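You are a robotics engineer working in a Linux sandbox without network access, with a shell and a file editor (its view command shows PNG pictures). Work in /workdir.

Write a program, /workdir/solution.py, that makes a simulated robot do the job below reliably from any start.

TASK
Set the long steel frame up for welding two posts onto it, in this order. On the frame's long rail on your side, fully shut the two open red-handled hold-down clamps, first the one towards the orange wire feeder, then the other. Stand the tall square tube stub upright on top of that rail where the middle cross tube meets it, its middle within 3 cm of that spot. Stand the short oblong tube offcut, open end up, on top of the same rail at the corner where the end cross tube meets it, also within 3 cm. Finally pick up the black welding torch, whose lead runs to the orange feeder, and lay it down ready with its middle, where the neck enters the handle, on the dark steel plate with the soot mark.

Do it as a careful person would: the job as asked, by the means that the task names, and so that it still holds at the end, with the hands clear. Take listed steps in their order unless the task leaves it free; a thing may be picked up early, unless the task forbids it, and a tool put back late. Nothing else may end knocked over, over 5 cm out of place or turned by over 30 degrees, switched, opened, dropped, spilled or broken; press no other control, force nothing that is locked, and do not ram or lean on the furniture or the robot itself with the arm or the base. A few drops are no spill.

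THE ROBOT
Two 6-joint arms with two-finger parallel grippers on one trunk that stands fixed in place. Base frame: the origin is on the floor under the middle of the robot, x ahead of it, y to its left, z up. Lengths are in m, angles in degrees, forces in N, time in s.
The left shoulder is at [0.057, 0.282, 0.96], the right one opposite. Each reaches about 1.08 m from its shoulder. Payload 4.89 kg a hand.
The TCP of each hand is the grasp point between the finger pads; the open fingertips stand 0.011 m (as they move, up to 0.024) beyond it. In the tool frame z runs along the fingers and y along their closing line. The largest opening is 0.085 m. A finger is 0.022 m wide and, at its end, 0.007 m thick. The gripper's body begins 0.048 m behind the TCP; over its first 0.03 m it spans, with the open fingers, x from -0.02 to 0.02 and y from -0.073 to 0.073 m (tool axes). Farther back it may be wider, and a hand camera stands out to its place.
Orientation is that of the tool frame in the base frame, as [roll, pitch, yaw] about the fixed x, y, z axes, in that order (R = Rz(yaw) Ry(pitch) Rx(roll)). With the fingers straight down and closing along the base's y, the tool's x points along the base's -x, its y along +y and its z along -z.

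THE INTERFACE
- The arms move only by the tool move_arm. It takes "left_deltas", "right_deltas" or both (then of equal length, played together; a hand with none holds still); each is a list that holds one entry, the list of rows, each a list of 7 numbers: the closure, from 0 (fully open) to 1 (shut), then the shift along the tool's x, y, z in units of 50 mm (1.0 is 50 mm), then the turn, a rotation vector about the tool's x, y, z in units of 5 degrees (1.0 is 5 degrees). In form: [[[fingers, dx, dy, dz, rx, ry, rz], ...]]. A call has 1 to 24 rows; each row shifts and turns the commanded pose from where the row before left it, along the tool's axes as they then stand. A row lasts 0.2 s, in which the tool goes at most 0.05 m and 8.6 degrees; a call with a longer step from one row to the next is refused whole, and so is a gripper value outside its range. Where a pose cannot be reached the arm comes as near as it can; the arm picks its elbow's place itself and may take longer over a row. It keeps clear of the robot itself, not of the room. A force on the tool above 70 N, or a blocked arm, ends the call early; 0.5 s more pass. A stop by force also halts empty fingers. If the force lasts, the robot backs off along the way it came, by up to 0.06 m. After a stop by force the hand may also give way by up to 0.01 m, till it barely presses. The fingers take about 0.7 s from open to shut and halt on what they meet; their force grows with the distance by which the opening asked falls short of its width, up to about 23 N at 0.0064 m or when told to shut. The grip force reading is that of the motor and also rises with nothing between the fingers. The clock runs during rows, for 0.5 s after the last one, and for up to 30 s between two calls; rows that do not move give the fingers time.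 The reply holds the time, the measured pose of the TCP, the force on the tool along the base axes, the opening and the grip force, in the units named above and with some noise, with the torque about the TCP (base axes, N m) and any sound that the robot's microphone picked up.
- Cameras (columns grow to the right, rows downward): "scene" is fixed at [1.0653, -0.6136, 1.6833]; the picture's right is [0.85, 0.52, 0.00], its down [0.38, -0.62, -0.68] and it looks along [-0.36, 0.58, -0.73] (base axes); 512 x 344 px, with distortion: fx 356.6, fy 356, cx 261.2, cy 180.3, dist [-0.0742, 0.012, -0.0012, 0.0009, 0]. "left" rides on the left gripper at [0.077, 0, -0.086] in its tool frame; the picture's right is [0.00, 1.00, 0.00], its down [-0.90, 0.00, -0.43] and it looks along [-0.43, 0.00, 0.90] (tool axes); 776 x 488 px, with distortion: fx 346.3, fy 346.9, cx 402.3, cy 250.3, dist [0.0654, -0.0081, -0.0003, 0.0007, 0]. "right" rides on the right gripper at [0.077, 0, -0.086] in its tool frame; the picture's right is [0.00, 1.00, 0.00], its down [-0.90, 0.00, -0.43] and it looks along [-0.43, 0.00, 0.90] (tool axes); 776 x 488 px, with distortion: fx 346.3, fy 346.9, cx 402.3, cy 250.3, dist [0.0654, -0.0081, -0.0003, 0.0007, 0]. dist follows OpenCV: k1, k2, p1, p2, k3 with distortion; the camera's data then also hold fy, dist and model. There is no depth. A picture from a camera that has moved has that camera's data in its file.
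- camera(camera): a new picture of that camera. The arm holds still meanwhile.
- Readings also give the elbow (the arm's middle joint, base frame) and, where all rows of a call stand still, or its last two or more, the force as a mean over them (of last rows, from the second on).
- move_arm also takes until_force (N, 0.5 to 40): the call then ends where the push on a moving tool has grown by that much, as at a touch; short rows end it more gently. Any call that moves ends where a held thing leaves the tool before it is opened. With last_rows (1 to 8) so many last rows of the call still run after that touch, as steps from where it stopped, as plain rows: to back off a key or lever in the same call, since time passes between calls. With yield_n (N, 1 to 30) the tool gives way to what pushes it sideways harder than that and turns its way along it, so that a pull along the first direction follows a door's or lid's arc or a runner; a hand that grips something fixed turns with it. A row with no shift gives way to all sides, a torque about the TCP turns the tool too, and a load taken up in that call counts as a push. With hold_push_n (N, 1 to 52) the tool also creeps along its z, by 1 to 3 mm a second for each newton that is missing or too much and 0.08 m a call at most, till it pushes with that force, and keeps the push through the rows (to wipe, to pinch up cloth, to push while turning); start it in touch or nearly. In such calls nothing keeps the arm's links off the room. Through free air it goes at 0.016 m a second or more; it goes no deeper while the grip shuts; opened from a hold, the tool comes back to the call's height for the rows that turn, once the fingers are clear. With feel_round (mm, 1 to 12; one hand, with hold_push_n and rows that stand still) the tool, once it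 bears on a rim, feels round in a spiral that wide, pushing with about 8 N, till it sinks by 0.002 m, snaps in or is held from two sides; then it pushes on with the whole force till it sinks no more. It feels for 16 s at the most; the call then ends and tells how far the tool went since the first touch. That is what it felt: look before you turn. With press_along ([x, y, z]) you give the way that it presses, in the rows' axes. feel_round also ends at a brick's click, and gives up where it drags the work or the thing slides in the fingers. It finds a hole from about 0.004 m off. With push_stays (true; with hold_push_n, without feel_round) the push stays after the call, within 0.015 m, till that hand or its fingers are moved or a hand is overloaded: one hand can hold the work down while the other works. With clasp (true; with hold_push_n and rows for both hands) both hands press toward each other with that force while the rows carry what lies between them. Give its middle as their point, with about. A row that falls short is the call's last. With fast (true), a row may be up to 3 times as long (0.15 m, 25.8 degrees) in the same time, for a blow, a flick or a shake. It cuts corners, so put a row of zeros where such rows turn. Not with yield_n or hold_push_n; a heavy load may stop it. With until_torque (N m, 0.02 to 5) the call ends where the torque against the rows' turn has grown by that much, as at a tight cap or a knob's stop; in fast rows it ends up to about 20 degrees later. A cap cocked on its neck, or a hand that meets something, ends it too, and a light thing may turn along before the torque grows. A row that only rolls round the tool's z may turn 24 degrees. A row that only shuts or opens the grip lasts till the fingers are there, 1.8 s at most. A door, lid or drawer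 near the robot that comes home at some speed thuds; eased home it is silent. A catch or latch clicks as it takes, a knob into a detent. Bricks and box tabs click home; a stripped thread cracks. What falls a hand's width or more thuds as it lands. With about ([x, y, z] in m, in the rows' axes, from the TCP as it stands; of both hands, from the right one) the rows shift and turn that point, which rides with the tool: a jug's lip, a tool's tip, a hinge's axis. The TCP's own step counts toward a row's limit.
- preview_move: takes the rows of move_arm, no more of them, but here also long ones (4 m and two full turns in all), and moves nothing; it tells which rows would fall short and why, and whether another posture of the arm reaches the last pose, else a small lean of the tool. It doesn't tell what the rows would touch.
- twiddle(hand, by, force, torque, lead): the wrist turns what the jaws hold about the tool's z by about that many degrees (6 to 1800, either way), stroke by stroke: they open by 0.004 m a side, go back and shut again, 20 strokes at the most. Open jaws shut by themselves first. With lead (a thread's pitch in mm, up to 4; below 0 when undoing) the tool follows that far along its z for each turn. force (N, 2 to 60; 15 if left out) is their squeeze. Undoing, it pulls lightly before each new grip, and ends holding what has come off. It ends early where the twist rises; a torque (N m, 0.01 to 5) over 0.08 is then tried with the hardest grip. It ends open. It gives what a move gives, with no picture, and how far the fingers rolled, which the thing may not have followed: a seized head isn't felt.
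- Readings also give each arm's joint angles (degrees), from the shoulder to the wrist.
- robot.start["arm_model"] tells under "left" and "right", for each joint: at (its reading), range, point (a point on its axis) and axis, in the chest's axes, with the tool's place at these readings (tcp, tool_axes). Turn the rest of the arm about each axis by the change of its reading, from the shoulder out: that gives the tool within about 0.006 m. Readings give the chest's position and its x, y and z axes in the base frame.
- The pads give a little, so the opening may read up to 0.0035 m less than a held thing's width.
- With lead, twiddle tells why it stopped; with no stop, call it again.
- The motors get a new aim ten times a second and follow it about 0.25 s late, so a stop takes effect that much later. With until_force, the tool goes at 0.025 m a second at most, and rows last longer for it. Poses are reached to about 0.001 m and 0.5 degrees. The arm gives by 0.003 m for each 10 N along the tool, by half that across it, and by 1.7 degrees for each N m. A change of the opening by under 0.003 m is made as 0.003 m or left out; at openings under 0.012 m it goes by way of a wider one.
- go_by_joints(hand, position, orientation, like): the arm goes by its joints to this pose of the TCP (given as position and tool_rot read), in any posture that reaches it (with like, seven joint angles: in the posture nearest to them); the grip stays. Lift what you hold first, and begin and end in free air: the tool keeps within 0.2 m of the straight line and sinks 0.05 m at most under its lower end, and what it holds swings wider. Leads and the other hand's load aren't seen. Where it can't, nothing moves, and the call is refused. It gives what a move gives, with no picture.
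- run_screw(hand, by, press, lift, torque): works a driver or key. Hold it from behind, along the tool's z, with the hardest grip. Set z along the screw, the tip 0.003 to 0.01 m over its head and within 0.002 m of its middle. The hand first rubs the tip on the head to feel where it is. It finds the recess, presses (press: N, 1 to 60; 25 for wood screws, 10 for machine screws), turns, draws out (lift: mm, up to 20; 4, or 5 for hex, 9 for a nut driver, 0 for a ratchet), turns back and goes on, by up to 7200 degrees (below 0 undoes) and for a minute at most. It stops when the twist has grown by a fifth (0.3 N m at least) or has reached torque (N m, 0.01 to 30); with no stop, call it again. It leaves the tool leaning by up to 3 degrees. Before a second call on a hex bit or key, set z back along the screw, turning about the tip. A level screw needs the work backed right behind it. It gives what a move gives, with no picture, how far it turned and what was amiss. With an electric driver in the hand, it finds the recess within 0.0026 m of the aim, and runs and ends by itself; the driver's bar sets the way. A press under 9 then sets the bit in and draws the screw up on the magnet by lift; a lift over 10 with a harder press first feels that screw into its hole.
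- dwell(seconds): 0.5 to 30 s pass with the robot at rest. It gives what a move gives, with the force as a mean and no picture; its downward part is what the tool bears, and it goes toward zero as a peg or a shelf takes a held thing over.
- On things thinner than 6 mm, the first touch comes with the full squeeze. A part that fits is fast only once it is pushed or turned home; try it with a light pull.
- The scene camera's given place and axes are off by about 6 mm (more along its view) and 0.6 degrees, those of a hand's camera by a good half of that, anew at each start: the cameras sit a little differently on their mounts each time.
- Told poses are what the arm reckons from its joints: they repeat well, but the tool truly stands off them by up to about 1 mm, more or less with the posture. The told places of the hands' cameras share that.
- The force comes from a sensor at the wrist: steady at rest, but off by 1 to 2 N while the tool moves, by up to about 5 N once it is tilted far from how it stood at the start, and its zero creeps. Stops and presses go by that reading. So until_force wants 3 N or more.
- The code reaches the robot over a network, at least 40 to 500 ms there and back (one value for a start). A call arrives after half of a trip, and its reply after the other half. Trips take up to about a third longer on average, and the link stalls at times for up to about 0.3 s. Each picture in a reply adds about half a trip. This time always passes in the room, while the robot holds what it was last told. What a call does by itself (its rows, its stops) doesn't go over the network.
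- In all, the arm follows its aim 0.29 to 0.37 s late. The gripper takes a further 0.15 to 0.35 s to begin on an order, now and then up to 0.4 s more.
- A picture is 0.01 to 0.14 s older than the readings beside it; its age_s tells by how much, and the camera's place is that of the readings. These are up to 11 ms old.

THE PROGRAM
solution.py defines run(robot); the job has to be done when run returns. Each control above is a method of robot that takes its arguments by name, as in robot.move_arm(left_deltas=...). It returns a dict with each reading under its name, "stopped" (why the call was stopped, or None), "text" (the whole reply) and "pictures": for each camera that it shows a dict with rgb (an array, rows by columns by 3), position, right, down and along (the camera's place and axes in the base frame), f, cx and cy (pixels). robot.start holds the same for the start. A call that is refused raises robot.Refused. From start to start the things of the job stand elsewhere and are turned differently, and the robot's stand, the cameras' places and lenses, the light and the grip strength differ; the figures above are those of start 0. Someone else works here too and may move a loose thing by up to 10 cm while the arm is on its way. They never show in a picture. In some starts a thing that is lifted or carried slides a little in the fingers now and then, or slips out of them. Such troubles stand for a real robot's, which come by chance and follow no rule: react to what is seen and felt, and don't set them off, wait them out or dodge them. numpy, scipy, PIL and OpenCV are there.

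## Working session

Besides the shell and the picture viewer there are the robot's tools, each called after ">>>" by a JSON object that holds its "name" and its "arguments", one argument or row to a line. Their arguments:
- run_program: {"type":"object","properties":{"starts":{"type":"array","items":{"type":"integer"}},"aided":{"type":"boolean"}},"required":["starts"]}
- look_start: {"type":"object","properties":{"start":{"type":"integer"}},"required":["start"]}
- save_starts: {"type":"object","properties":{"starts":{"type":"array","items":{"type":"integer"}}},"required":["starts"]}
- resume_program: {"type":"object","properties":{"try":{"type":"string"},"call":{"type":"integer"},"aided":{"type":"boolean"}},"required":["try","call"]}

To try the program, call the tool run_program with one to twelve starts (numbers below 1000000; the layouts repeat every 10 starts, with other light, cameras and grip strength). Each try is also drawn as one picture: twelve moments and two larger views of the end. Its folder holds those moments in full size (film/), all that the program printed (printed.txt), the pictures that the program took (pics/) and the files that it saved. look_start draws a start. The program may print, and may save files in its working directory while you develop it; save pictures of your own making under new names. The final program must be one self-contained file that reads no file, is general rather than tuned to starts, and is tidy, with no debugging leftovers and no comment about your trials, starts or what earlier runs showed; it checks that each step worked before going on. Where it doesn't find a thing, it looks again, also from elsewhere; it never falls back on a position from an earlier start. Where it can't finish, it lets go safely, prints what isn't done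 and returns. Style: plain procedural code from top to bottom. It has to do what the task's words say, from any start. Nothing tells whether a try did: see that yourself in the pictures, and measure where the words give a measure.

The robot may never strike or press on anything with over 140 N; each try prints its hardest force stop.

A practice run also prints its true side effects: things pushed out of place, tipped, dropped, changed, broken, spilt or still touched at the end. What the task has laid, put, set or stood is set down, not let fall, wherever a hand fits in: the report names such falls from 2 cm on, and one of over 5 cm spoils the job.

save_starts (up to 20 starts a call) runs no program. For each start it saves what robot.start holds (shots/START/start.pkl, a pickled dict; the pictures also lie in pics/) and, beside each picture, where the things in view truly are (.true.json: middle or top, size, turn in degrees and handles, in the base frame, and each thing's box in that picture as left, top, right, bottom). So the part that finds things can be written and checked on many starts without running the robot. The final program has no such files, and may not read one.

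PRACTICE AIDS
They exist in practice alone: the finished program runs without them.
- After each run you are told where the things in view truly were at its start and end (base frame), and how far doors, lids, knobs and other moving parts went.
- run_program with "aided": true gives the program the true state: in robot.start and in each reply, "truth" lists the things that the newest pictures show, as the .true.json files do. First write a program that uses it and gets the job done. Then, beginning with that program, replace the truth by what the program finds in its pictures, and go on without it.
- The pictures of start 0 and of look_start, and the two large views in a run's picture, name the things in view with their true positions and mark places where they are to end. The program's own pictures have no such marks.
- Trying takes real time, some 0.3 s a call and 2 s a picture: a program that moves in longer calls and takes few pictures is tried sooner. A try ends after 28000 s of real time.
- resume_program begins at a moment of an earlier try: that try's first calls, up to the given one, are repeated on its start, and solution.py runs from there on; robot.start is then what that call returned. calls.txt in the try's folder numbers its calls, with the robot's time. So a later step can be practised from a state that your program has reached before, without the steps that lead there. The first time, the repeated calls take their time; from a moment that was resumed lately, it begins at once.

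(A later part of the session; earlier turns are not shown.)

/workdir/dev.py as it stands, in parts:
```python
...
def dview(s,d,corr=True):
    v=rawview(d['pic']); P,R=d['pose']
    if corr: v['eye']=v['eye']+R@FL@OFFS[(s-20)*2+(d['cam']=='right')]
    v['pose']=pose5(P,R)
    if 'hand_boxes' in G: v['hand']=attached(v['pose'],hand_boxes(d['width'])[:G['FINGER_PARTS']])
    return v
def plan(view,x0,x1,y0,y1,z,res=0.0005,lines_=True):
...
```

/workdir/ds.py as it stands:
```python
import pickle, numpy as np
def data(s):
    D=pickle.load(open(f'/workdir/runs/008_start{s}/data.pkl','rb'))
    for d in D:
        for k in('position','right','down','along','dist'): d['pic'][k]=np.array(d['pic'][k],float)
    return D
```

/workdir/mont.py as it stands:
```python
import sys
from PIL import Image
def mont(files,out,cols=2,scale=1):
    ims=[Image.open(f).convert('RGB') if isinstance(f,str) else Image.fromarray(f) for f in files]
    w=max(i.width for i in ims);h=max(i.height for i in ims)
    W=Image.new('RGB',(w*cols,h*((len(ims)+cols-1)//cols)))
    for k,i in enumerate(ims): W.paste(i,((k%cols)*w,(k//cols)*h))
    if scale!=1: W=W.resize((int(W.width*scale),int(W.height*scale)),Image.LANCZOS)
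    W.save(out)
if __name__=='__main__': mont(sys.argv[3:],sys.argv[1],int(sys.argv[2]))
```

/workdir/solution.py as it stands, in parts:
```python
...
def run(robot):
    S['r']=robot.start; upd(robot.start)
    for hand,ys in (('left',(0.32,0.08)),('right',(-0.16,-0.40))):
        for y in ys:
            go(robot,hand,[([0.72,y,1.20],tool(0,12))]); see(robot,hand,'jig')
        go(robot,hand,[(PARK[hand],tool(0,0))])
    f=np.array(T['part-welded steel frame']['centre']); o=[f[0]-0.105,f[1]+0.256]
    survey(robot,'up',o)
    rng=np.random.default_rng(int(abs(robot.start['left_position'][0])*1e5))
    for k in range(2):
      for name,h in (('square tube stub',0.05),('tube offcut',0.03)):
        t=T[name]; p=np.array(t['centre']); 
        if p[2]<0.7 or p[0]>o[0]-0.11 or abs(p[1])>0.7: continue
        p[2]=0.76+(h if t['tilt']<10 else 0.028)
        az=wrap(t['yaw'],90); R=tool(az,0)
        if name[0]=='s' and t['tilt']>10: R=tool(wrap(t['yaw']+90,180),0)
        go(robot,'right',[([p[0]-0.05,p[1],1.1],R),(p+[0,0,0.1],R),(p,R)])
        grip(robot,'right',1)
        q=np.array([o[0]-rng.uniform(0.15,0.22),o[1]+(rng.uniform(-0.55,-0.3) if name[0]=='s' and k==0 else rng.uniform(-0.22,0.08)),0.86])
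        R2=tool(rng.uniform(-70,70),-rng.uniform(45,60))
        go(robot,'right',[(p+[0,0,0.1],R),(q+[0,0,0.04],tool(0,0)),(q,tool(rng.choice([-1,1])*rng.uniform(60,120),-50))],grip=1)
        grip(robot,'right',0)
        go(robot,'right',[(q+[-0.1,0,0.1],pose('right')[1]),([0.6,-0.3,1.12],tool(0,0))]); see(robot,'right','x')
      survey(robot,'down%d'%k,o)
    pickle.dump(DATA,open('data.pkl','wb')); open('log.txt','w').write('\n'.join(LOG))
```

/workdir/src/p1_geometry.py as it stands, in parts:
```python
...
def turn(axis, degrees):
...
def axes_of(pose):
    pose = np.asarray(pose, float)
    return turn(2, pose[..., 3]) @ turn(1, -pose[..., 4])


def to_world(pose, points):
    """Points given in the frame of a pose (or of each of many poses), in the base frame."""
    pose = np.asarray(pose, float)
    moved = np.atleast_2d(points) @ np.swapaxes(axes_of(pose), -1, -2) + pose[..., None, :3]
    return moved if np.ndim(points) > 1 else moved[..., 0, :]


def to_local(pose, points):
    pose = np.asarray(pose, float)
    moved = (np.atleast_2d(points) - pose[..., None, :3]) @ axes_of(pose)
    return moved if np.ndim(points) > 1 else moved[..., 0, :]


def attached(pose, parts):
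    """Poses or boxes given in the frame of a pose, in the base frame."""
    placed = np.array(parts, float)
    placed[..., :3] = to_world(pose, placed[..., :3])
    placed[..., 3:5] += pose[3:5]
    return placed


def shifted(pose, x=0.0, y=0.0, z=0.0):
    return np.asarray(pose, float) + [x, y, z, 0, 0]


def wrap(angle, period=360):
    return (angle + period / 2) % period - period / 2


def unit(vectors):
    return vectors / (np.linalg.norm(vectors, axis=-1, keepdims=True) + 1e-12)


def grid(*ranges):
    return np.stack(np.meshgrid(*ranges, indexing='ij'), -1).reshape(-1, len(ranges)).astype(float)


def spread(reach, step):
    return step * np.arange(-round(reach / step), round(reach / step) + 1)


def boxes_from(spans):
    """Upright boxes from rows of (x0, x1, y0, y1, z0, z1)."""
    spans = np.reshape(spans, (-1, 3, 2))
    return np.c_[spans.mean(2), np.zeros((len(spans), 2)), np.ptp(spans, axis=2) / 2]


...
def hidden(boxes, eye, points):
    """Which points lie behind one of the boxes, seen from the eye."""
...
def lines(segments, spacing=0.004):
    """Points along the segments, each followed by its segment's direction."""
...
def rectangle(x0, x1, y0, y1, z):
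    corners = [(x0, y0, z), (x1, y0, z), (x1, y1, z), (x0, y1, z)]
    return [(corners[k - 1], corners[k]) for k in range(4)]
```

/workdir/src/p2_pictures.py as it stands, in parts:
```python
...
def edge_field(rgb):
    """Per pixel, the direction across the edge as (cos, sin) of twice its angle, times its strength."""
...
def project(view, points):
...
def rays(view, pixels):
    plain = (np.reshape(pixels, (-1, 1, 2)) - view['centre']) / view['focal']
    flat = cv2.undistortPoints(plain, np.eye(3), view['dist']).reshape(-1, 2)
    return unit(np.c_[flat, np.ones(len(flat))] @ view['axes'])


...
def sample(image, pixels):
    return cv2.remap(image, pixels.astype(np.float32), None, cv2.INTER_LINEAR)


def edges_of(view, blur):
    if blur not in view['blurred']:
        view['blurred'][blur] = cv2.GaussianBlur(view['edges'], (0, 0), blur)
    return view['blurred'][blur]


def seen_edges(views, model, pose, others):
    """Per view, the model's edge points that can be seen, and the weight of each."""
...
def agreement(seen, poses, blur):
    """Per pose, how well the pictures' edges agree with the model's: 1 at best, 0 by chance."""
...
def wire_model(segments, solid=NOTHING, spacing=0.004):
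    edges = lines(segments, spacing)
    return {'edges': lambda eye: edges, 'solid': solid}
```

View /workdir/v/b.png

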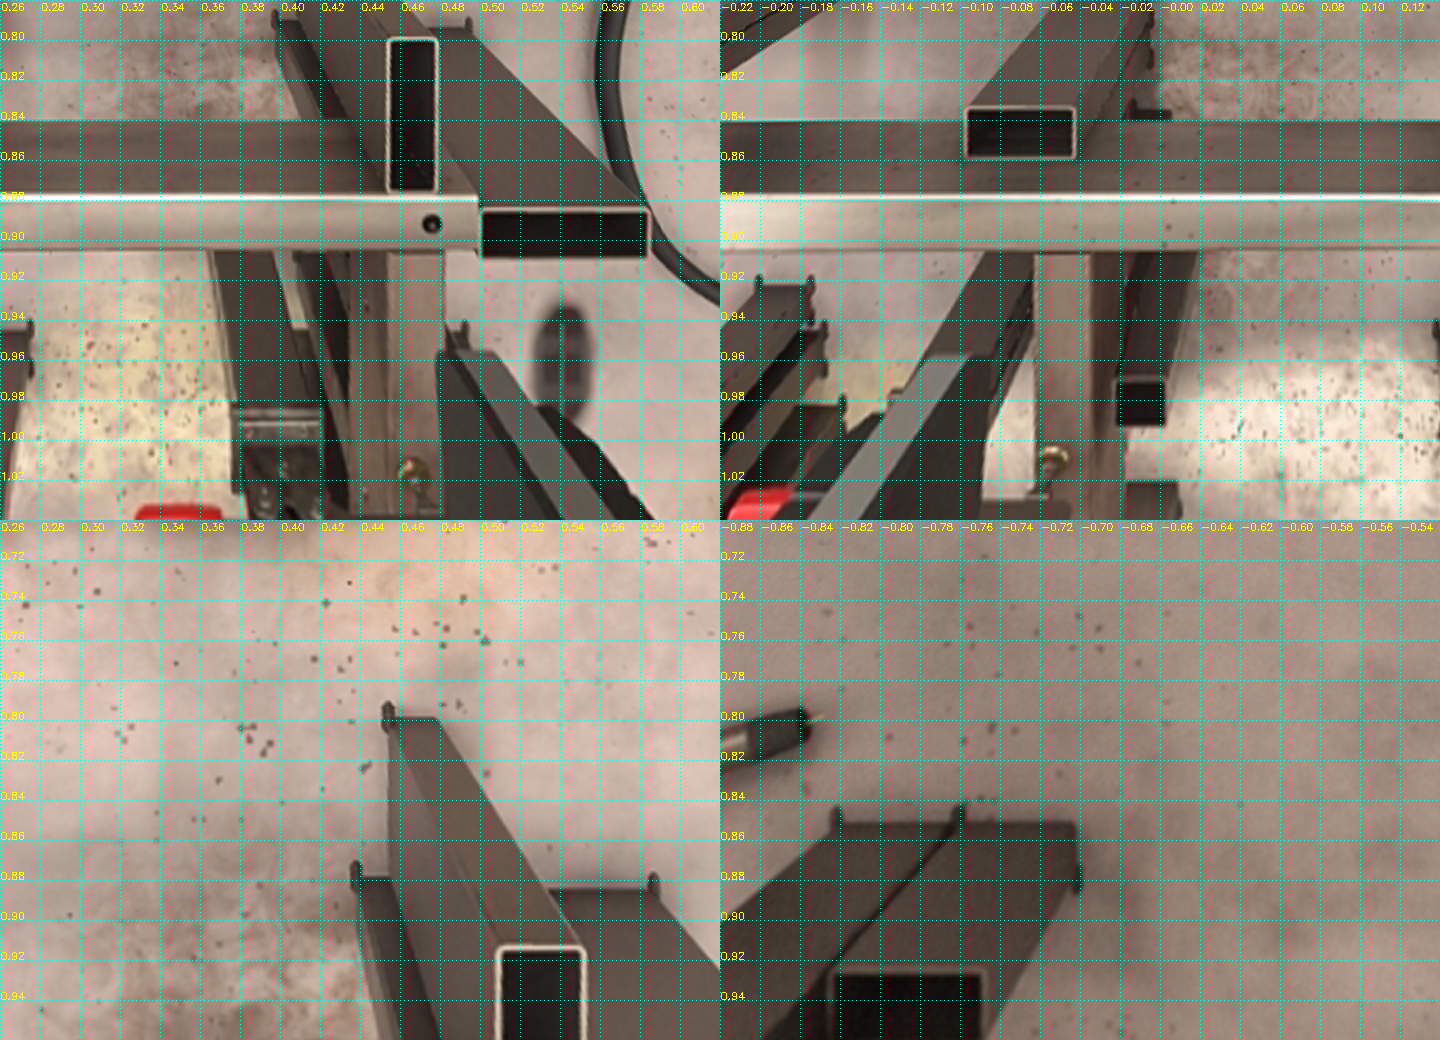

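```bash
cd /workdir; cat > src/p3_models.py <<'E'
# ---------------------------------------------------------------- shapes
# The hand's frame: z back along the fingers, y their closing line, the camera on the side of -x.

def finger_reach(width):
    """How far the fingertips stand beyond the TCP at this opening."""
    return 0.024 - 0.013 * (width / FULL_OPENING) ** 2


def hand_boxes(width):
    inner, tip = width / 2, -finger_reach(width)
    knuckle = 0.05 + 0.27 * width
    spans = []
    for side in (-1, 1):
        for half, near, far, low, high in ((0.011, inner, inner + 0.008, tip, tip + 0.012),
                                           (0.011, inner, inner + 0.015, tip + 0.012, tip + 0.038),
                                           (0.018, inner, inner + 0.027, tip + 0.038, 0.048)):
            spans.append((-half, half, *sorted((side * near, side * far)), low, high))
    spans += [(-0.02, 0.02, -knuckle, knuckle, 0.048, 0.078),
              (-0.04, 0.04, -knuckle + 0.01, knuckle - 0.01, 0.078, 0.11),
              (-0.04, 0.04, -0.04, 0.04, 0.11, 0.19),
              (0.04, 0.07, -0.02, 0.02, 0.075, 0.12),
              (-0.102, -0.04, -0.022, 0.022, 0.072, 0.115)]
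    return boxes_from(spans)


FINGER_PARTS = 7
FULL_OPENING = 0.085


def tube_model(size):
    """An open tube along z, with walls 2 mm thick."""
    x, y, z = np.array(size) / 2
    segments = [((i * x, j * y, -z), (i * x, j * y, z)) for i in (-1, 1) for j in (-1, 1)]
    for inset in (0, 0.002):
        for end in (-z, z):
            segments += rectangle(inset - x, x - inset, inset - y, y - inset, end)
    x, y, z = x - 0.0004, y - 0.0004, z - 0.0004
    walls = boxes_from([(-x, 0.0012 - x, -y, y, -z, z), (x - 0.0012, x, -y, y, -z, z),
                        (-x, x, -y, 0.0012 - y, -z, z), (-x, x, y - 0.0012, y, -z, z)])
    return wire_model(segments, walls)

E
cat > t.py <<'E'
from dev import *
S=[]
for s in range(20,30):
    D=data(s); c=np.array(D[0]['truth']['part-welded steel frame']['centre'])
    o=np.r_[c+[-0.105,0.206,0.03],0,0]
    V=[dview(s,d) for d in D[:10]]
    for v in V: edges_of(v,1); v['edges']=None; v['rgb']=v['rgb'][:,:,:1]
    S.append((o,V))
segs={'rail n':((-0.015,-0.7,0),(-0.015,0.54,0)),'rail f':((0.015,-0.7,0),(0.015,0.54,0)),'rail low':((-0.015,-0.6,-0.06),(-0.015,0.45,-0.06)),
'end':((-0.015,0.55,0),(0.015,0.55,0)),
'mid a':((0.02,-0.015,0),(0.09,-0.015,0)),'mid b':((0.02,0.015,0),(0.09,0.015,0)),'ec a':((0.02,0.505,0),(0.09,0.505,0)),'ec b':((0.02,0.535,0),(0.09,0.535,0)),
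'bench':((-0.299,-0.6,-0.18),(-0.299,0.5,-0.18))}
def rect(n,*a):
    r=rectangle(*a); m=wire_model(r,spacing=0.003)
    best=[]
    T=grid(spread(0.008,0.001),spread(0.008,0.001),spread(0.016,0.002),[0],[0])
    sc=sum(agreement(seen_edges(V,m,o,NOTHING),o+T,1) for o,V in S)/10
    print(n,a,'shift',T[sc.argmax()][:3],sc.max()); t=T[sc.argmax()]
    for k,sg in enumerate(r):
        m=wire_model([sg],spacing=0.002); d=np.abs(np.subtract(*sg)).argmax(); T=np.tile(t,(17,1)); T[:,1-d]+=spread(0.004,0.0005)
        sc=sum(agreement(seen_edges(V,m,o,NOTHING),o+T,1) for o,V in S)/10
        print('   side','xy'[1-d],round(sg[0][1-d]+T[sc.argmax()][1-d],4),round(sc.max(),2),end='')
    print()
for n,sg in segs.items():
    m=wire_model([sg],spacing=0.004 if 'rail' in n or 'bench' in n else 0.002); d=np.abs(np.subtract(*sg)).argmax()
    T=np.zeros((25,5)); T[:,1-d]=spread(0.006,0.0005)
    sc=np.array([agreement(seen_edges(V,m,o,NOTHING),o+T,1) for o,V in S])
    print(n,sg[0][1-d]+T[sc.mean(0).argmax(),1-d],sc.mean(0).max().round(2),(T[sc.argmax(1),1-d]*1000))
rect('side stop',-0.093,-0.017,0.505,0.529,0)
rect('end stop',-0.009,0.015,0.551,0.635,0)
rect('mid stop',-0.042,-0.017,-0.058,-0.002,-0.025)
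rect('near plate',-0.087,-0.032,0.227,0.267,-0.022)
rect('far plate',-0.083,-0.028,-0.254,-0.214,-0.022)
rect('far stop',-0.042,-0.017,-0.772,-0.716,-0.025)
E
python t.py
```

```text
rail n -0.0155 0.81 [-1.5 -3.   0.  -1.5  0.   0.5 -1.5  1.5  0.  -2. ]
rail f 0.012499999999999999 0.55 [-3.  -4.5 -2.  -2.5 -2.  -0.5 -2.5  0.  -1.  -3. ]
rail low -0.013 0.53 [ 1.  -0.5  2.5  2.   2.5  4.   1.5  4.   3.   1. ]
end 0.55 0.39 [-0.5  1.  -0.5 -3.  -2.   1.5 -2.   3.  -1.   6. ]
mid a -0.0135 0.63 [ 2.   2.5  2.5 -1.   1.   1.5  0.5  2.   2.  -1. ]
mid b 0.014499999999999999 0.71 [-0.5  1.  -0.5 -2.  -0.5  1.  -1.   0.  -0.5 -1.5]
ec a 0.501 0.59 [-4.5 -1.5 -4.5 -6.  -5.  -1.5 -6.  -0.5 -6.   3. ]
ec b 0.5315000000000001 0.52 [-4.  -3.  -2.  -6.  -5.  -1.5 -5.5 -1.  -4.5  2.5]
bench -0.2995 0.33 [-6.  -6.  -0.5 -1.  -6.   1.  -6.  -6.  -0.5 -6. ]
side stop (-0.093, -0.017, 0.505, 0.529, 0) shift [ 0.002 -0.001 -0.002] 0.7730485897179676
   side x -0.0915 0.75   side y 0.5045 0.79   side x -0.0115 0.85   side y 0.528 0.78
end stop (-0.009, 0.015, 0.551, 0.635, 0) shift [ 0.004  0.    -0.002] 0.6856254251600701
   side x -0.004 0.78   side y 0.5515 0.44   side x 0.019 0.76   side y 0.6345 0.49
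mid stop (-0.042, -0.017, -0.058, -0.002, -0.025) shift [ 0.    -0.001  0.   ] 0.7928835514326374
   side x -0.042 0.86   side y -0.06 0.69   side x -0.017 0.8   side y -0.002 0.71
near plate (-0.087, -0.032, 0.227, 0.267, -0.022) shift [-0.003 -0.001  0.008] 0.30302992913797
   side x -0.089 0.76   side y 0.225 0.28   side x -0.0385 0.25   side y 0.267 0.17
far plate (-0.083, -0.028, -0.254, -0.214, -0.022) shift [-0.003 -0.002  0.008] 0.31997299944413143
   side x -0.0855 0.76   side y -0.2565 0.12   side x -0.0345 0.22   side y -0.214 0.41
far stop (-0.042, -0.017, -0.772, -0.716, -0.025) shift [ 0.001  0.001 -0.002] 0.6800408090973395
   side x -0.0415 0.75   side y -0.7715 0.59   side x -0.0155 0.67   side y -0.7125 0.7
```

```bash
cd /workdir; cat > t.py <<'E'
from dev import *
D=data(21); c=np.array(D[0]['truth']['part-welded steel frame']['centre']); print(c, D[0]['truth']['black welding torch']['centre'])
V=[dview(21,d) for d in D[:10]]
dx,dy=c[0]-0.999,c[1]+0.256
print(dx,dy)
ims=[plan(V[k],0.62+dx,0.78+dx,0.14+dy,0.62+dy,0.785,res=0.00035) for k in (0,9)]
mont(ims,'v/b.png',1)
E
python t.py
```

```text
[ 0.999 -0.255  0.91 ] [0.707, 0.364, 0.773]
0.0 0.0010000000000000009
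```

View /workdir/v/b.png

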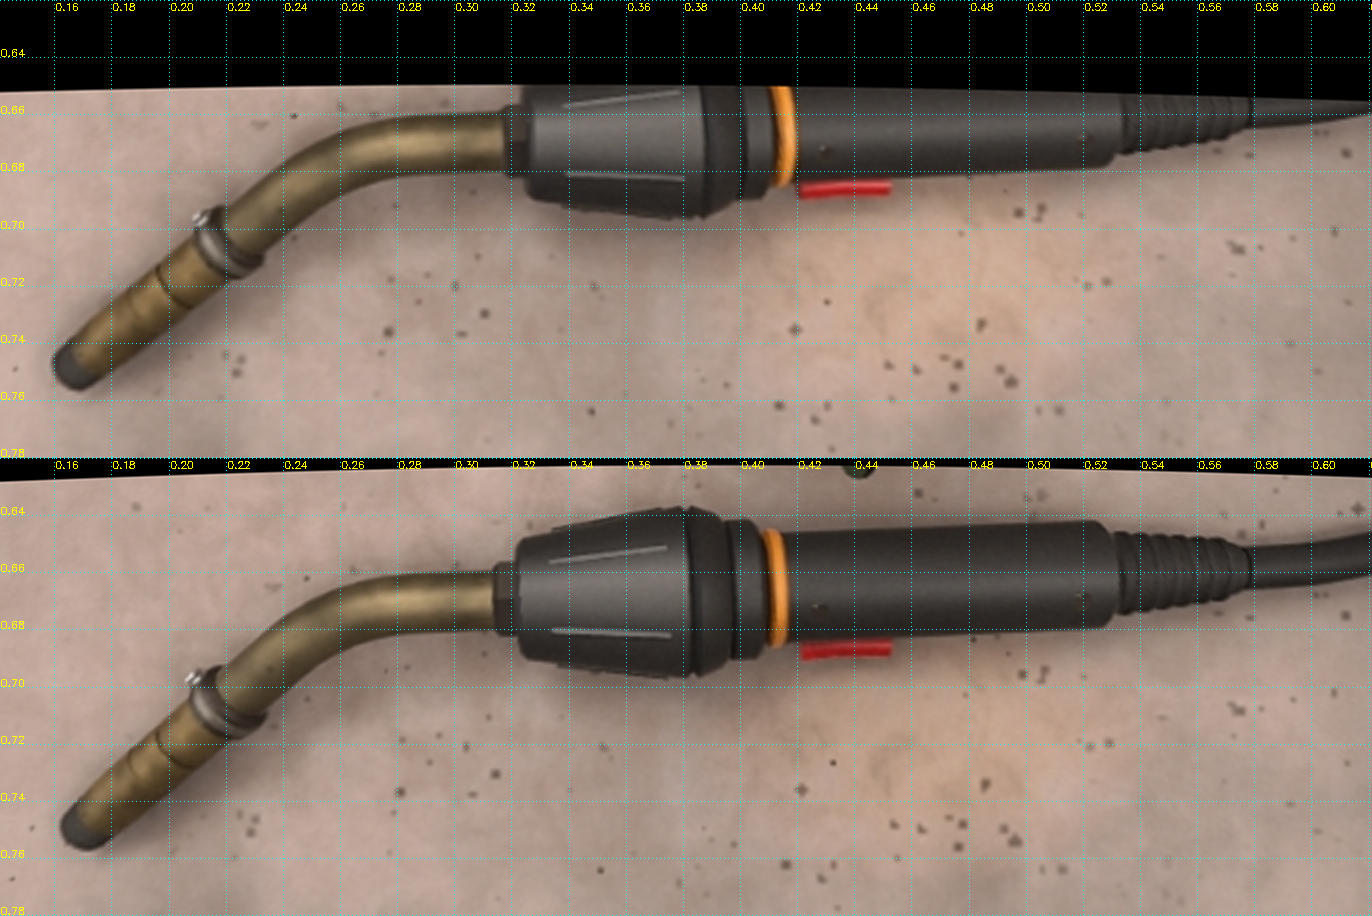

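```bash
cd /workdir; cat > src/p0_head.py <<'E'
"""Sets a steel frame up for welding: shuts two clamps, stands two tubes on its rail, lays the torch ready."""
import cv2
import numpy as np

FULL_OPENING = 0.085
FINGER_PARTS = 7            # the first so many of the hand's boxes can get into its camera's way
FAINT_EDGE = 0.02           # relative change of brightness per pixel that counts as half an edge
NOTHING = np.zeros((0, 8))

TUBES = {'stub': (0.03, 0.03, 0.08), 'offcut': (0.03, 0.06, 0.035)}
PLATE = (0.15, 0.09, 0.004)

# The jig's frame: on top of the near rail where the middle cross tube meets it, y towards the feeder.
BENCH = -0.18
BENCH_EDGE = -0.3
GOALS = {'stub': (0, 0, 0), 'offcut': (0, 0.517, 0)}
PIVOTS = {'near': (-0.079, 0.247, 0.016), 'far': (-0.075, -0.234, 0.016)}
OPEN_HANDLE = (-0.019, 0, 0.05)         # middle of the red grip, from the pivot
SHUT_HANDLE = (-0.043, 0, 0.008)

# The torch's frame: on the bench under the place where the neck enters the handle, x along the neck.
TORCH_RING = -0.096
TORCH_GRIP = (-0.06, 0, 0.032)
TORCH_PARTS = [                         # cones, from (x, y, z, radius) to (x, y, z, radius)
    ((-0.007, 0, 0.034, 0.021), (-0.064, 0, 0.030, 0.0295)),
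    ((-0.104, 0, 0.027, 0.0185), (-0.210, 0, 0.020, 0.0185)),
    ((-0.217, 0, 0.020, 0.014), (-0.260, 0, 0.017, 0.010)),
    ((0.003, 0, 0.034, 0.010), (0.041, 0, 0.034, 0.010)),
    ((0.041, 0, 0.034, 0.010), (0.064, 0.006, 0.031, 0.010)),
    ((0.064, 0.006, 0.031, 0.010), (0.087, 0.022, 0.026, 0.010)),
    ((0.087, 0.022, 0.026, 0.010), (0.150, 0.074, 0.009, 0.010))]


E
cat > src/p3_models.py <<'E'
# ---------------------------------------------------------------- shapes
# The hand's frame: z back along the fingers, y their closing line, the camera on the side of -x.

def finger_reach(width):
    """How far the fingertips stand beyond the TCP at this opening."""
    return 0.024 - 0.013 * (width / FULL_OPENING) ** 2


def hand_boxes(width):
    inner, tip, knuckle = width / 2, -finger_reach(width), 0.062 + 0.13 * width
    spans = []
    for side in (-1, 1):
        for half, thick, low, high in ((0.011, 0.008, tip, tip + 0.012),
                                       (0.011, 0.014, tip + 0.012, tip + 0.038),
                                       (0.018, 0.03, tip + 0.038, 0.048)):
            spans.append((-half, half, *sorted((side * inner, side * (inner + thick))), low, high))
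    return boxes_from(spans + [(-0.02, 0.02, -knuckle, knuckle, 0.048, 0.078),
                               (-0.04, 0.04, -0.06, 0.06, 0.078, 0.11),
                               (-0.04, 0.04, -0.04, 0.04, 0.11, 0.19),
                               (0.04, 0.07, -0.02, 0.02, 0.075, 0.12),
                               (-0.102, -0.04, -0.022, 0.022, 0.072, 0.115)])


def finger_model():
    """The edges of the open finger pads that the hand's own camera sees."""
    segments = []
    for side in (-1, 1):
        face, near, far = side * FULL_OPENING / 2, side * 0.044, side * 0.049
        corners = [(-0.011, near, -0.011), (-0.011, near, 0.0258), (-0.011, far, 0.0258), (-0.011, far, -0.011)]
        segments += [(corners[k - 1], corners[k]) for k in range(4)]
        segments += [((-0.007, face, -0.011), (0.007, face, -0.011)), ((0.011, face, -0.006), (0.011, face, 0.0258))]
    return wire_model(segments, spacing=0.002)


def tube_model(size):
    """An open tube along z, with walls 2 mm thick."""
    x, y, z = np.array(size) / 2
    segments = [((i * x, j * y, -z), (i * x, j * y, z)) for i in (-1, 1) for j in (-1, 1)]
    for inset in (0, 0.002):
        for end in (-z, z):
            segments += rectangle(inset - x, x - inset, inset - y, y - inset, end)
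    x, y, z = x - 0.0004, y - 0.0004, z - 0.0004
    walls = boxes_from([(-x, 0.0012 - x, -y, y, -z, z), (x - 0.0012, x, -y, y, -z, z),
                        (-x, x, -y, 0.0012 - y, -z, z), (-x, x, y - 0.0012, y, -z, z)])
    return wire_model(segments, walls)


def plate_model():
    x, y, z = np.array(PLATE) / 2
    return wire_model(rectangle(-x, x, -y, y, z))


def torch_edges(eye):
    """The torch's outline as seen from the eye, and the rings round its handle."""
    segments = []
    for start, end in np.array(TORCH_PARTS):
        aside = unit(np.cross(end[:3] - start[:3], start[:3] - eye))
        segments += [(start[:3] + side * start[3] * aside, end[:3] + side * end[3] * aside) for side in (-1, 1)]
    for x, z, radius in ((-0.007, 0.034, 0.021), (TORCH_RING - 0.003, 0.028, 0.02), (TORCH_RING + 0.003, 0.028, 0.02)):
        angles = np.arctan2(eye[2] - z, eye[1]) + np.linspace(-1, 1, 5)
        arc = np.c_[np.full(5, x), radius * np.cos(angles), z + radius * np.sin(angles)]
        segments += zip(arc[:-1], arc[1:])
    return lines(segments)


def torch_boxes():
    boxes = []
    for start, end in np.array(TORCH_PARTS):
        span, radius = end[:3] - start[:3], max(start[3], end[3])
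        boxes.append([*(start[:3] + span / 2), np.degrees(np.arctan2(span[1], span[0])), 0,
                      np.linalg.norm(span) / 2 + 0.01, radius, radius])
    return np.array(boxes)


def jig_model():
    """The near rail, the two cross tubes that meet it, and the rims of the stops that it lies against."""
    rail = [((-0.0155, -0.7, 0), (-0.0155, 0.55, 0)), ((0.0125, -0.7, 0), (0.0125, 0.55, 0))]
    details = [((0.02, y, 0), (0.1, y, 0)) for y in (-0.014, 0.0145, 0.502, 0.532)]
    details += rectangle(-0.094, -0.0155, 0.5045, 0.528, -0.005) + rectangle(-0.0075, 0.0155, 0.5515, 0.636, -0.005)
    details += rectangle(-0.042, -0.017, -0.06, -0.002, -0.025) + rectangle(-0.042, -0.017, -0.772, -0.713, -0.027)
    edges = np.vstack([lines(rail, 0.02), lines(details)])
    return {'edges': lambda eye: edges, 'solid': NOTHING}


def jig_boxes():
    """The bench and all that is fixed on it, with the clamps shut."""
    spans = [(BENCH_EDGE, 0.5, -1.5, 1.5, BENCH - 0.1, BENCH),
             (-0.015, 0.015, -0.96, 0.55, -0.06, 0),                # near rail
             (0.03, 0.35, -0.96, 0.64, BENCH, 0),                   # the rest of the frame
             (0.1, 0.35, -0.96, 0.64, 0, 0.09),                     # and its other clamps
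             (-0.096, -0.015, 0.503, 0.53, BENCH, -0.004),          # stops
             (-0.01, 0.017, 0.55, 0.638, BENCH, -0.004),
             (-0.044, -0.015, -0.062, 0, BENCH, -0.024),
             (-0.044, -0.015, -0.776, -0.648, BENCH, -0.024),
             (-0.016, 0.03, 0.485, 0.55, BENCH, -0.06),             # props under the rail
             (-0.016, 0.03, -0.06, 0.05, BENCH, -0.06),
             (-0.3, -0.04, -1.3, -0.765, BENCH, BENCH + 0.06),      # the other torch
             (-1.0, -0.52, 0.73, 1.1, BENCH - 0.1, 0.2),            # feeder
             (-0.52, -0.3, 0.66, 1.1, BENCH - 0.1, BENCH + 0.08)]
    for x, y, z in PIVOTS.values():
        spans += [(x - 0.005, x + 0.045, y - 0.018, y + 0.018, BENCH, z - 0.04),
                  (x - 0.011, x + 0.05, y - 0.022, y + 0.022, z - 0.04, z - 0.015),
                  (x - 0.01, x + 0.095, y - 0.012, y + 0.012, z - 0.015, z + 0.045),
                  (x - 0.063, x - 0.01, y - 0.01, y + 0.01, z - 0.003, z + 0.017)]
    return boxes_from(spans)


E
cat > src/p4_find.py <<'E'
# ---------------------------------------------------------------- finding things

def colour_spots(view, colour):
    """Rays to the red or the orange spots of a picture."""
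    red, green, blue = np.moveaxis(cv2.GaussianBlur(view['rgb'].astype(np.float32), (0, 0), 0.8), 2, 0)
    if colour == 'red':
        mask = (red > 1.7 * green) & (red > 1.6 * blue) & (red > 70)
    else:
        mask = (red > 2.1 * blue) & (green > 1.35 * blue) & (red > 1.25 * green) & (red > 90)
    count, _, stats, centres = cv2.connectedComponentsWithStats(mask.astype(np.uint8))
    spots = [centres[k] for k in range(1, count) if 15 <= stats[k, cv2.CC_STAT_AREA] <= 5000]
    return rays(view, np.array(spots)) if spots else np.zeros((0, 3))


def red_places(views):
    """Places in the room where the red spots of two pictures meet."""
    sights = [(view['eye'], colour_spots(view, 'red')) for view in views]
    places = []
    for index, (eye, directions) in enumerate(sights):
        for other_eye, other_directions in sights[:index]:
            for one in directions:
                for other in other_directions:
                    reach = np.linalg.lstsq(np.c_[one, -other], other_eye - eye, rcond=None)[0]
                    here, there = eye + reach[0] * one, other_eye + reach[1] * other
                    if one @ other < 0.97 and reach.min() > 0.1 and np.linalg.norm(here - there) < 0.008:
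                        places.append((here + there) / 2)
    return places


def find_jig(views):
    """The jig's pose, from each pair of red grips that could be the open clamps', refined on the frame's edges."""
    near, far = (np.add(PIVOTS[name], OPEN_HANDLE) for name in ('near', 'far'))
    places, model, guesses = red_places(views), jig_model(), []
    for one in places:
        for other in places:
            span = one - other
            heading = np.degrees(np.arctan2(span[1], span[0]) - np.arctan2(*(near - far)[1::-1]))
            guess = np.r_[(one + other) / 2 - turn(2, heading) @ (near + far) / 2, heading, 0]
            alike = abs(np.linalg.norm(span) - np.linalg.norm(near - far)) < 0.015 and abs(span[2]) < 0.02
            if alike and abs(heading) < 45 and all(np.linalg.norm(guess[:3] - g[:3]) > 0.008 for g in guesses):
                guesses.append(guess)
    found = [fit(views, model, guess, (0.004, 0.004, 0.004, 0.4, 0), blurs=(5, 3, 2, 1, 1)) for guess in guesses]
    pose, score, _ = max(found, key=lambda result: result[1], default=(None, 0, 0))
    return pose if score > 0.4 else None


def open_pixels(view, jig):
    """The part of a picture in which neither the hand nor the jig stands before the bench."""
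    if 'open' not in view:
        height, width = view['rgb'].shape[:2]
        sight = rays(view, grid(np.arange(2, height, 4), np.arange(2, width, 4))[:, ::-1])
        reach = (jig[2] + BENCH + 0.002 - view['eye'][2]) / np.minimum(sight[:, 2:], -1e-3)
        screens = np.vstack([attached(jig, jig_boxes()), view['hand']])
        covered = hidden(screens, view['eye'], view['eye'] + reach * sight).astype(np.uint8)
        covered = cv2.dilate(covered.reshape(len(range(2, height, 4)), -1), np.ones((3, 3)))
        view['open'] = 1 - cv2.resize(covered, (width, height), interpolation=cv2.INTER_NEAREST)
    return view['open']


def level_rectangles(views, jig, area, height, sides, count):
    """The likeliest poses of a level rectangle at this height over the bench, within (x0, x1, y0, y1) of the jig."""
    step = 0.0015
    xs, ys = np.arange(area[0], area[1], step), np.arange(area[2], area[3], step)
    places = to_world(jig, grid(xs, ys, [BENCH + height])).reshape(len(xs), len(ys), 3)
    field, cover = np.zeros((len(xs), len(ys), 2), np.float32), np.zeros((len(xs), len(ys), 1), np.float32)
    for view in views:
        pixels = project(view, places)
        usable = cv2.erode(sample(open_pixels(view, jig), pixels), np.ones((5, 5)))[..., None]
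        field += usable * edge_field(sample(view['rgb'], pixels))
        cover += usable
    field = cv2.GaussianBlur(field / np.maximum(cover, 1), (0, 0), 1.2)[::2, ::2]
    half = int(np.hypot(*sides) / 4 / step) + 2
    outline = lines(rectangle(-sides[0] / 2, sides[0] / 2, -sides[1] / 2, sides[1] / 2, 0), 0.001)
    headings, scores = np.arange(0, 90 if sides[0] == sides[1] else 180, 6), []
    for heading in headings:
        points, along = outline[:, :3] @ turn(2, heading).T, outline[:, 3:] @ turn(2, heading).T
        kernel = np.zeros((2, 2 * half + 1, 2 * half + 1), np.float32)
        rows, columns = (np.round(points[:, :2] / 2 / step).astype(int) + half).T
        np.add.at(kernel[0], (rows, columns), along[:, 0] ** 2 - along[:, 1] ** 2)
        np.add.at(kernel[1], (rows, columns), -2 * along[:, 0] * along[:, 1])
        scores.append(sum(cv2.filter2D(field[..., k], -1, kernel[k], borderType=cv2.BORDER_CONSTANT) for k in (0, 1)))
    best, choice = np.max(scores, 0) / len(outline), np.argmax(scores, 0)
    peaks = np.argwhere((best == cv2.dilate(best, np.ones((7, 7)))) & (best > 0.15))
    peaks = sorted(peaks, key=lambda peak: -best[tuple(peak)])[:count]
    return [np.r_[places[2 * i, 2 * j], jig[3] + headings[choice[i, j]], 0] for i, j in peaks]


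def tube_height(tube):
    return 2 * np.abs(axes_of(tube)[2]) @ tube[5:]


def find_tubes(views, jig, area, others):
    """Each tube, standing or lying on the bench, as a box whose z is the tube's axis."""
    found = []
    for name, (a, b, length) in TUBES.items():
        for size, tilt in {((a, b, length), 0), ((a, b, length), 90), ((b, a, length), 90)}:
            sides, height = ((length, size[1]), size[0]) if tilt else (size[:2], length)
            for top in level_rectangles(views, jig, area, height, sides, 5):
                guess = top + [0, 0, -height / 2, 0, tilt]
                pose, score, amount = fit(views, tube_model(size), guess, (0.002, 0.002, 0.001, 4, 0), others)
                if amount > 30 and abs(pose[2] - guess[2]) < 0.008:
                    found.append((score, name, np.r_[pose, np.array(size) / 2], amount))
    return found


def find_plate(views, jig, area, others):
    found = [fit(views, plate_model(), shifted(top, z=-PLATE[2] / 2), (0.002, 0.002, 0, 2, 0), others)
             for top in level_rectangles(views, jig, area, PLATE[2], PLATE[:2], 5)]
    return found


def find_torch(views, jig, others):
    """The torch nearest to the feeder's end of the bench, from the orange ring on its handle."""
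    model, level, rings, found = {'edges': torch_edges, 'solid': NOTHING}, jig[2] + BENCH, [], []
    for view in views:
        for sight in colour_spots(view, 'orange'):
            ring = view['eye'] + sight * (level + 0.04 - view['eye'][2]) / min(sight[2], -1e-3)
            x, y, _ = to_local(jig, ring)
            if BENCH_EDGE < x < 0 and -0.75 < y < 0.8 and all(np.linalg.norm(ring - r) > 0.01 for r in rings):
                rings.append(ring)
    for ring in rings:
        trials = []
        for heading in range(-180, 180, 5):
            guess = np.r_[np.r_[ring[:2], level] - TORCH_RING * turn(2, heading)[:, 0], heading, 0]
            nearby = guess + grid(spread(0.006, 0.003), spread(0.006, 0.003), [0], [0], [0])
            scores = agreement(seen_edges(views, model, guess, others), nearby, 3)
            trials.append((scores.max(), nearby[scores.argmax()]))
        guess = max(trials, key=lambda trial: trial[0])[1]
        found.append(fit(views, model, guess, (0.003, 0.003, 0.002, 1.5, 0), others))
    return found


E
cat > t_jig.py <<'E'
from dev import *
import time
for s in range(20,30):
    D=data(s); T={}
    for d in D[:10]: T.update(d['truth'])
    c=np.array(T['part-welded steel frame']['centre']); o=np.r_[c+[-0.105,0.206,0.03],0,0]
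    V=[dview(s,d) for d in D[:10]]
    t=time.time(); j=find_jig(V[:4]); t1=time.time()-t
    if j is None: print(s,'none',red_places(V[:4])); continue
    P=np.array(red_places(V[:4])); e=[np.mean([p for p in P if np.linalg.norm(p-T[n]['pivot'])<0.08],0)-T[n]['pivot'] for n in('plain rail near clamp','plain rail far clamp')]
    print(s,'jig',((j-o)*[1000,1000,1000,1,1]).round(1),'score %.2f'%fit(V[:4],jig_model(),j,(0.0001,0,0,0,0))[1],'t %.1f'%t1,np.round(e,3).tolist())
    oth=attached(j,jig_boxes()[1:])
    t=time.time(); F=find_torch(V,j,oth); print('  torch %.1f'%(time.time()-t),[(np.round(to_local(o,f[0][:3]),3).tolist(),round(f[0][3],1),round(f[1],2),int(f[2])) for f in F][:3],len(F))
    t=time.time(); F=find_plate(V,j,(-0.36,0,-0.75,0.6),oth); pl=T['wide test plate']; print('  plate %.1f'%(time.time()-t),[(np.round((f[0][:2]-pl['centre'][:2])*1000,0).tolist(),round(wrap(f[0][3]-pl['yaw'],180),1),round(f[1],2),int(f[2])) for f in F][:3])
E
python t_jig.py 2>&1 | sed 's/np.float64//g'
```

```text
20 jig [ 0.1  0.7 -0.7 -0.   0. ] score 0.75 t 0.4 [[-0.016, -0.001, 0.043], [-0.008, -0.003, 0.032]]
  torch 13.2 [([-0.225, 0.365, -0.181], (-87.4), (0.76), 807), ([-0.256, 0.34, -0.201], (134.2), (0.22), 766), ([-0.117, 0.111, -0.19], (-65.0), (0.15), 1344)] 4
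  plate 3.7 [([-1.0, -2.0], (0.2), (0.66), 865), ([-28.0, 482.0], (25.7), (0.2), 302), ([-22.0, -47.0], (0.5), (0.29), 817)]
21 jig [-0.2  2.8 -2.1 -0.2  0. ] score 0.78 t 0.6 [[-0.015, 0.001, 0.043], [-0.007, -0.001, 0.029]]
  torch 2.9 [([-0.225, 0.366, -0.181], (-87.6), (0.77), 788)] 1
  plate 3.4 [([-2.0, 2.0], (-0.2), (0.73), 921), ([-142.0, 471.0], (-28.2), (0.58), 63), ([3.0, 392.0], (-30.5), (0.22), 450)]
22 jig [ 2.2  0.2 -1.3 -0.3  0. ] score 0.75 t 0.6 [[-0.012, -0.001, 0.041], [-0.009, -0.004, 0.037]]
  torch 6.8 [([-0.222, 0.364, -0.181], (-87.1), (0.75), 1047), ([-0.222, 0.365, -0.181], (-87.2), (0.75), 1047)] 2
  plate 3.9 [([2.0, -1.0], (0.5), (0.7), 868), ([-37.0, 449.0], (-71.0), (0.4), 481), ([-36.0, 288.0], (-71.0), (0.42), 638)]
23 jig [ 0.6 -2.3 -0.2 -0.3  0. ] score 0.73 t 1.6 [[-0.009, -0.003, 0.035], [-0.015, -0.001, 0.043]]
  torch 3.2 [([-0.223, 0.362, -0.179], (-87.4), (0.75), 923)] 1
  plate 3.6 [([-1.0, -2.0], (-0.0), (0.64), 907), ([-59.0, 525.0], (-21.5), (0.4), 275), ([-61.0, 376.0], (-24.3), (0.33), 397)]
24 jig [ 0.   0.1  1.1 -0.5  0. ] score 0.69 t 0.7 [[-0.008, -0.002, 0.036], [-0.016, 0.001, 0.045]]
  torch 3.2 [([-0.222, 0.361, -0.177], (-87.4), (0.72), 924)] 1
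  plate 3.6 [([0.0, -2.0], (-0.0), (0.58), 951), ([24.0, -3.0], (0.5), (0.31), 965), ([-42.0, 485.0], (-87.0), (0.28), 394)]
25 jig [ 1.9  1.4  1.4 -0.4  0. ] score 0.75 t 0.7 [[-0.014, -0.001, 0.044], [-0.014, 0.0, 0.043]]
  torch 3.2 [([-0.22, 0.365, -0.18], (-87.6), (0.77), 994)] 1
  plate 3.8 [([1.0, 0.0], (-0.2), (0.76), 920), ([-73.0, 456.0], (86.8), (0.44), 421), ([-45.0, -2.0], (-0.9), (0.45), 845)]
26 jig [ 0.3 -0.6 -0.4 -0.1  0. ] score 0.74 t 1.7 [[-0.005, 0.002, 0.025], [-0.008, -0.002, 0.031]]
  torch 3.2 [([-0.224, 0.363, -0.178], (-87.6), (0.74), 806)] 1
  plate 3.6 [([-1.0, -1.0], (-0.1), (0.68), 955), ([-55.0, 524.0], (26.1), (0.18), 297), ([-146.0, 525.0], (26.6), (0.57), 65)]
27 jig [ 2.8  1.8  0.4 -0.2  0. ] score 0.66 t 0.6 [[-0.013, 0.0, 0.045], [-0.006, -0.003, 0.031]]
  torch 14.9 [([-0.221, 0.367, -0.181], (-87.8), (0.75), 798), ([-0.152, 0.179, -0.194], (-72.8), (0.14), 1329), ([-0.139, 0.154, -0.202], (-70.0), (0.12), 1396)] 4
  plate 3.6 [([1.0, -0.0], (0.6), (0.68), 904), ([-3.0, -24.0], (0.6), (0.38), 903), ([-65.0, 650.0], (9.8), (0.18), 298)]
28 jig [ 2.7 -0.1 -1.3  0.   0. ] score 0.77 t 0.3 [[-0.014, -0.002, 0.043], [-0.013, -0.0, 0.042]]
  torch 3.2 [([-0.222, 0.363, -0.182], (-87.1), (0.77), 995)] 1
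  plate 3.2 [([1.0, -2.0], (0.5), (0.71), 903), ([-86.0, 407.0], (-90.0), (0.43), 412), ([-86.0, 232.0], (-90.0), (0.44), 587)]
29 jig [-1.5  6.7  1.7 -0.6  0. ] score 0.66 t 0.7 [[-0.004, 0.004, 0.03], [-0.012, -0.002, 0.038]]
  torch 21.4 [([-0.223, 0.369, -0.179], (-87.6), (0.79), 905), ([-0.152, 0.179, -0.197], (-72.2), (0.14), 1355), ([-0.105, 0.114, -0.199], (-64.9), (0.18), 1334)] 5
  plate 4.8 [([2.0, 2.0], (-1.3), (0.58), 557), ([52.0, 495.0], (-3.6), (0.27), 382), ([-38.0, 501.0], (-4.1), (0.52), 170)]
```

```bash
cd /workdir; cat > t_tube.py <<'E'
from dev import *
import time,sys
N={'stub':'square tube stub','offcut':'tube offcut'}
for s in map(int,sys.argv[1:]):
    D=data(s)
    j=find_jig([dview(s,d) for d in D[:4]]); oth=attached(j,jig_boxes()[1:])
    for tag in('up','down0','down1'):
        E=[d for d in D if d['tag']==tag]; T={}
        if not E: continue
        for d in E: T.update(d['truth'])
        V=[dview(s,d) for d in E]
        t=time.time(); F=find_tubes(V,j,(-0.3,0.03,-0.7,0.55),oth); F.sort(key=lambda f:-f[0]); t=time.time()-t
        keep=[]
        for f in F:
            if all(np.linalg.norm(f[2][:2]-k[2][:2])>0.03 for k in keep): keep.append(f)
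        o=[]
        for f in keep[:4]:
            tr=T.get(N[f[1]]); e=(f[2][:3]-tr['centre'])*1000
            alt=max([g[0] for g in F if np.linalg.norm(f[2][:2]-g[2][:2])<0.03 and (g[1]!=f[1] or g[2][4]!=f[2][4] or g[2][5]!=f[2][5])],default=0)
            ok=np.linalg.norm(e)<8 and (abs(f[2][4]-90)<1)==(45<tr['tilt']<135)
            o.append('%s%s %.2f/%.2f n%d %s'%(f[1][0],'L' if f[2][4] else 'U',f[0],alt,f[3],e.round().astype(int).tolist() if ok else 'X'))
        print(s,tag,'%.0fs'%t,' | '.join(o),flush=True)
E
(python t_tube.py 20 21 22 23 24 > v/o1 2>&1 & python t_tube.py 25 26 27 28 29 > v/o2 2>&1; wait); cat v/o1 v/o2
```

```text
20 up 15s oU 0.74/0.58 n517 [-1, -1, 1] | sU 0.71/0.54 n229 [0, -2, -1] | oL 0.57/0.47 n207 X | oU 0.46/0.27 n217 X
20 down0 11s oL 0.74/0.44 n495 [-1, 0, 0] | oL 0.57/0.48 n207 X | oU 0.46/0.27 n220 X | oL 0.33/0.00 n175 X
20 down1 11s sL 0.73/0.57 n393 [-1, -1, 0] | oL 0.69/0.40 n481 [-1, 0, -1] | oL 0.57/0.49 n207 X | oL 0.32/0.00 n174 X
21 up 11s oU 0.75/0.64 n507 [-2, 2, 0] | oL 0.44/0.33 n158 X | oU 0.40/0.24 n184 X | sU 0.32/0.00 n184 X
21 down0 11s oL 0.81/0.26 n322 [-2, 1, 0] | sL 0.76/0.63 n405 [-2, 1, 0] | oL 0.58/0.45 n207 X | oU 0.50/0.00 n225 X
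21 down1 11s oL 0.74/0.19 n374 [-2, 2, 1] | sL 0.70/0.55 n437 [-2, 2, 0] | oL 0.45/0.34 n158 X | oU 0.44/0.23 n200 X
22 up 12s oU 0.71/0.52 n527 [1, 0, 1] | sU 0.67/0.00 n190 [-1, -1, -1] | oL 0.48/0.43 n275 X | oL 0.48/0.21 n336 X
22 down0 14s sL 0.74/0.54 n405 [0, 0, 1] | oL 0.68/0.41 n351 [1, -1, 1] | sL 0.42/0.41 n246 X | sL 0.31/0.00 n430 X
22 down1 13s oL 0.69/0.41 n345 [1, 0, 1] | sL 0.63/0.51 n508 [2, -1, -1] | oL 0.46/0.36 n218 X | oL 0.44/0.23 n336 X
23 up 14s oU 0.68/0.03 n484 [0, -1, 2] | sU 0.68/0.00 n366 [-2, -1, 1] | oL 0.41/0.00 n170 X | sU 0.26/0.00 n181 X
23 down0 14s sL 0.66/0.55 n353 [1, -2, -2] | oL 0.55/0.34 n491 [-2, -2, 3] | oL 0.41/0.00 n170 X | sU 0.28/0.22 n126 X
23 down1 16s sL 0.65/0.55 n323 X | oU 0.62/0.61 n399 X | oL 0.59/0.45 n593 [-3, -1, 2] | oL 0.39/0.28 n334 X
24 up 13s oU 0.68/0.55 n521 [0, 1, 5] | sU 0.59/0.00 n318 [-2, 2, -3] | oL 0.58/0.40 n239 X | sL 0.56/0.49 n210 X
24 down0 14s oL 0.68/0.28 n400 [0, -1, 1] | sL 0.48/0.40 n283 X | oU 0.34/0.40 n273 X | oU 0.30/0.27 n630 X
24 down1 14s oL 0.55/0.31 n292 [0, -2, 2] | oL 0.36/0.25 n319 X | sL 0.36/0.00 n289 X | oU 0.35/0.15 n300 X
25 up 16s oU 0.75/0.56 n511 [1, 0, 0] | sU 0.71/0.00 n389 [1, 0, 0] | oL 0.56/0.51 n228 X | oL 0.49/0.24 n314 X
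25 down0 11s sL 0.72/0.50 n432 [1, 0, 0] | oL 0.53/0.51 n228 X | oL 0.49/0.24 n309 X | sL 0.32/0.00 n328 X
25 down1 11s sL 0.71/0.50 n433 [1, 0, 0] | oL 0.55/0.51 n228 X | oL 0.48/0.25 n312 X | sL 0.33/0.00 n316 X
26 up 11s sU 0.77/0.00 n92 [0, -1, -2] | oU 0.74/0.62 n531 [-1, -1, 1] | oL 0.58/0.42 n196 X | oL 0.45/0.34 n167 X
26 down0 11s oL 0.72/0.39 n476 [-2, -1, 0] | sL 0.67/0.58 n398 [1, 0, 1] | oL 0.46/0.32 n167 X | oU 0.41/0.00 n204 X
26 down1 11s oU 0.72/0.58 n536 [-2, -1, 1] | sL 0.70/0.56 n495 [-1, -1, 1] | oL 0.56/0.45 n208 X | sU 0.32/0.00 n191 X
27 up 12s sU 0.71/0.45 n241 [2, -2, -1] | oU 0.70/0.59 n512 [2, -1, -5] | oL 0.60/0.44 n190 X | oL 0.57/0.46 n207 X
27 down0 12s oL 0.64/0.00 n171 [0, 1, -4] | sL 0.62/0.50 n474 [2, -1, -2] | oL 0.60/0.44 n190 X | oL 0.46/0.33 n167 X
27 down1 13s sL 0.61/0.50 n471 [2, -1, -2] | oL 0.61/0.00 n385 [2, 1, -2] | oL 0.60/0.44 n191 X | oL 0.56/0.47 n207 X
28 up 14s oU 0.74/0.59 n509 [1, -1, 2] | sU 0.74/0.00 n389 [1, -1, 1] | oL 0.57/0.51 n228 X | oL 0.53/0.40 n295 X
28 down0 13s oU 0.75/0.59 n508 [1, -1, 2] | sL 0.74/0.50 n384 [1, 0, 0] | oL 0.58/0.53 n228 X | sL 0.30/0.00 n424 X
28 down1 14s oU 0.74/0.62 n510 [1, -2, 2] | sL 0.74/0.50 n386 [1, 0, 0] | oL 0.59/0.53 n228 X | oL 0.55/0.40 n290 X
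29 up 14s oU 0.73/0.61 n518 [1, 1, -4] | oL 0.64/0.56 n235 X | sU 0.61/0.00 n391 [-1, 0, -1] | oL 0.43/0.00 n169 X
29 down0 11s oL 0.75/0.00 n533 [1, 2, -3] | sL 0.66/0.00 n451 [1, 1, -3] | oL 0.58/0.43 n238 X | sL 0.55/0.50 n202 X
29 down1 13s sL 0.75/0.58 n403 [1, 2, -3] | oL 0.75/0.00 n554 [1, 2, -3] | sL 0.57/0.33 n200 X | oL 0.43/0.40 n169 X
```

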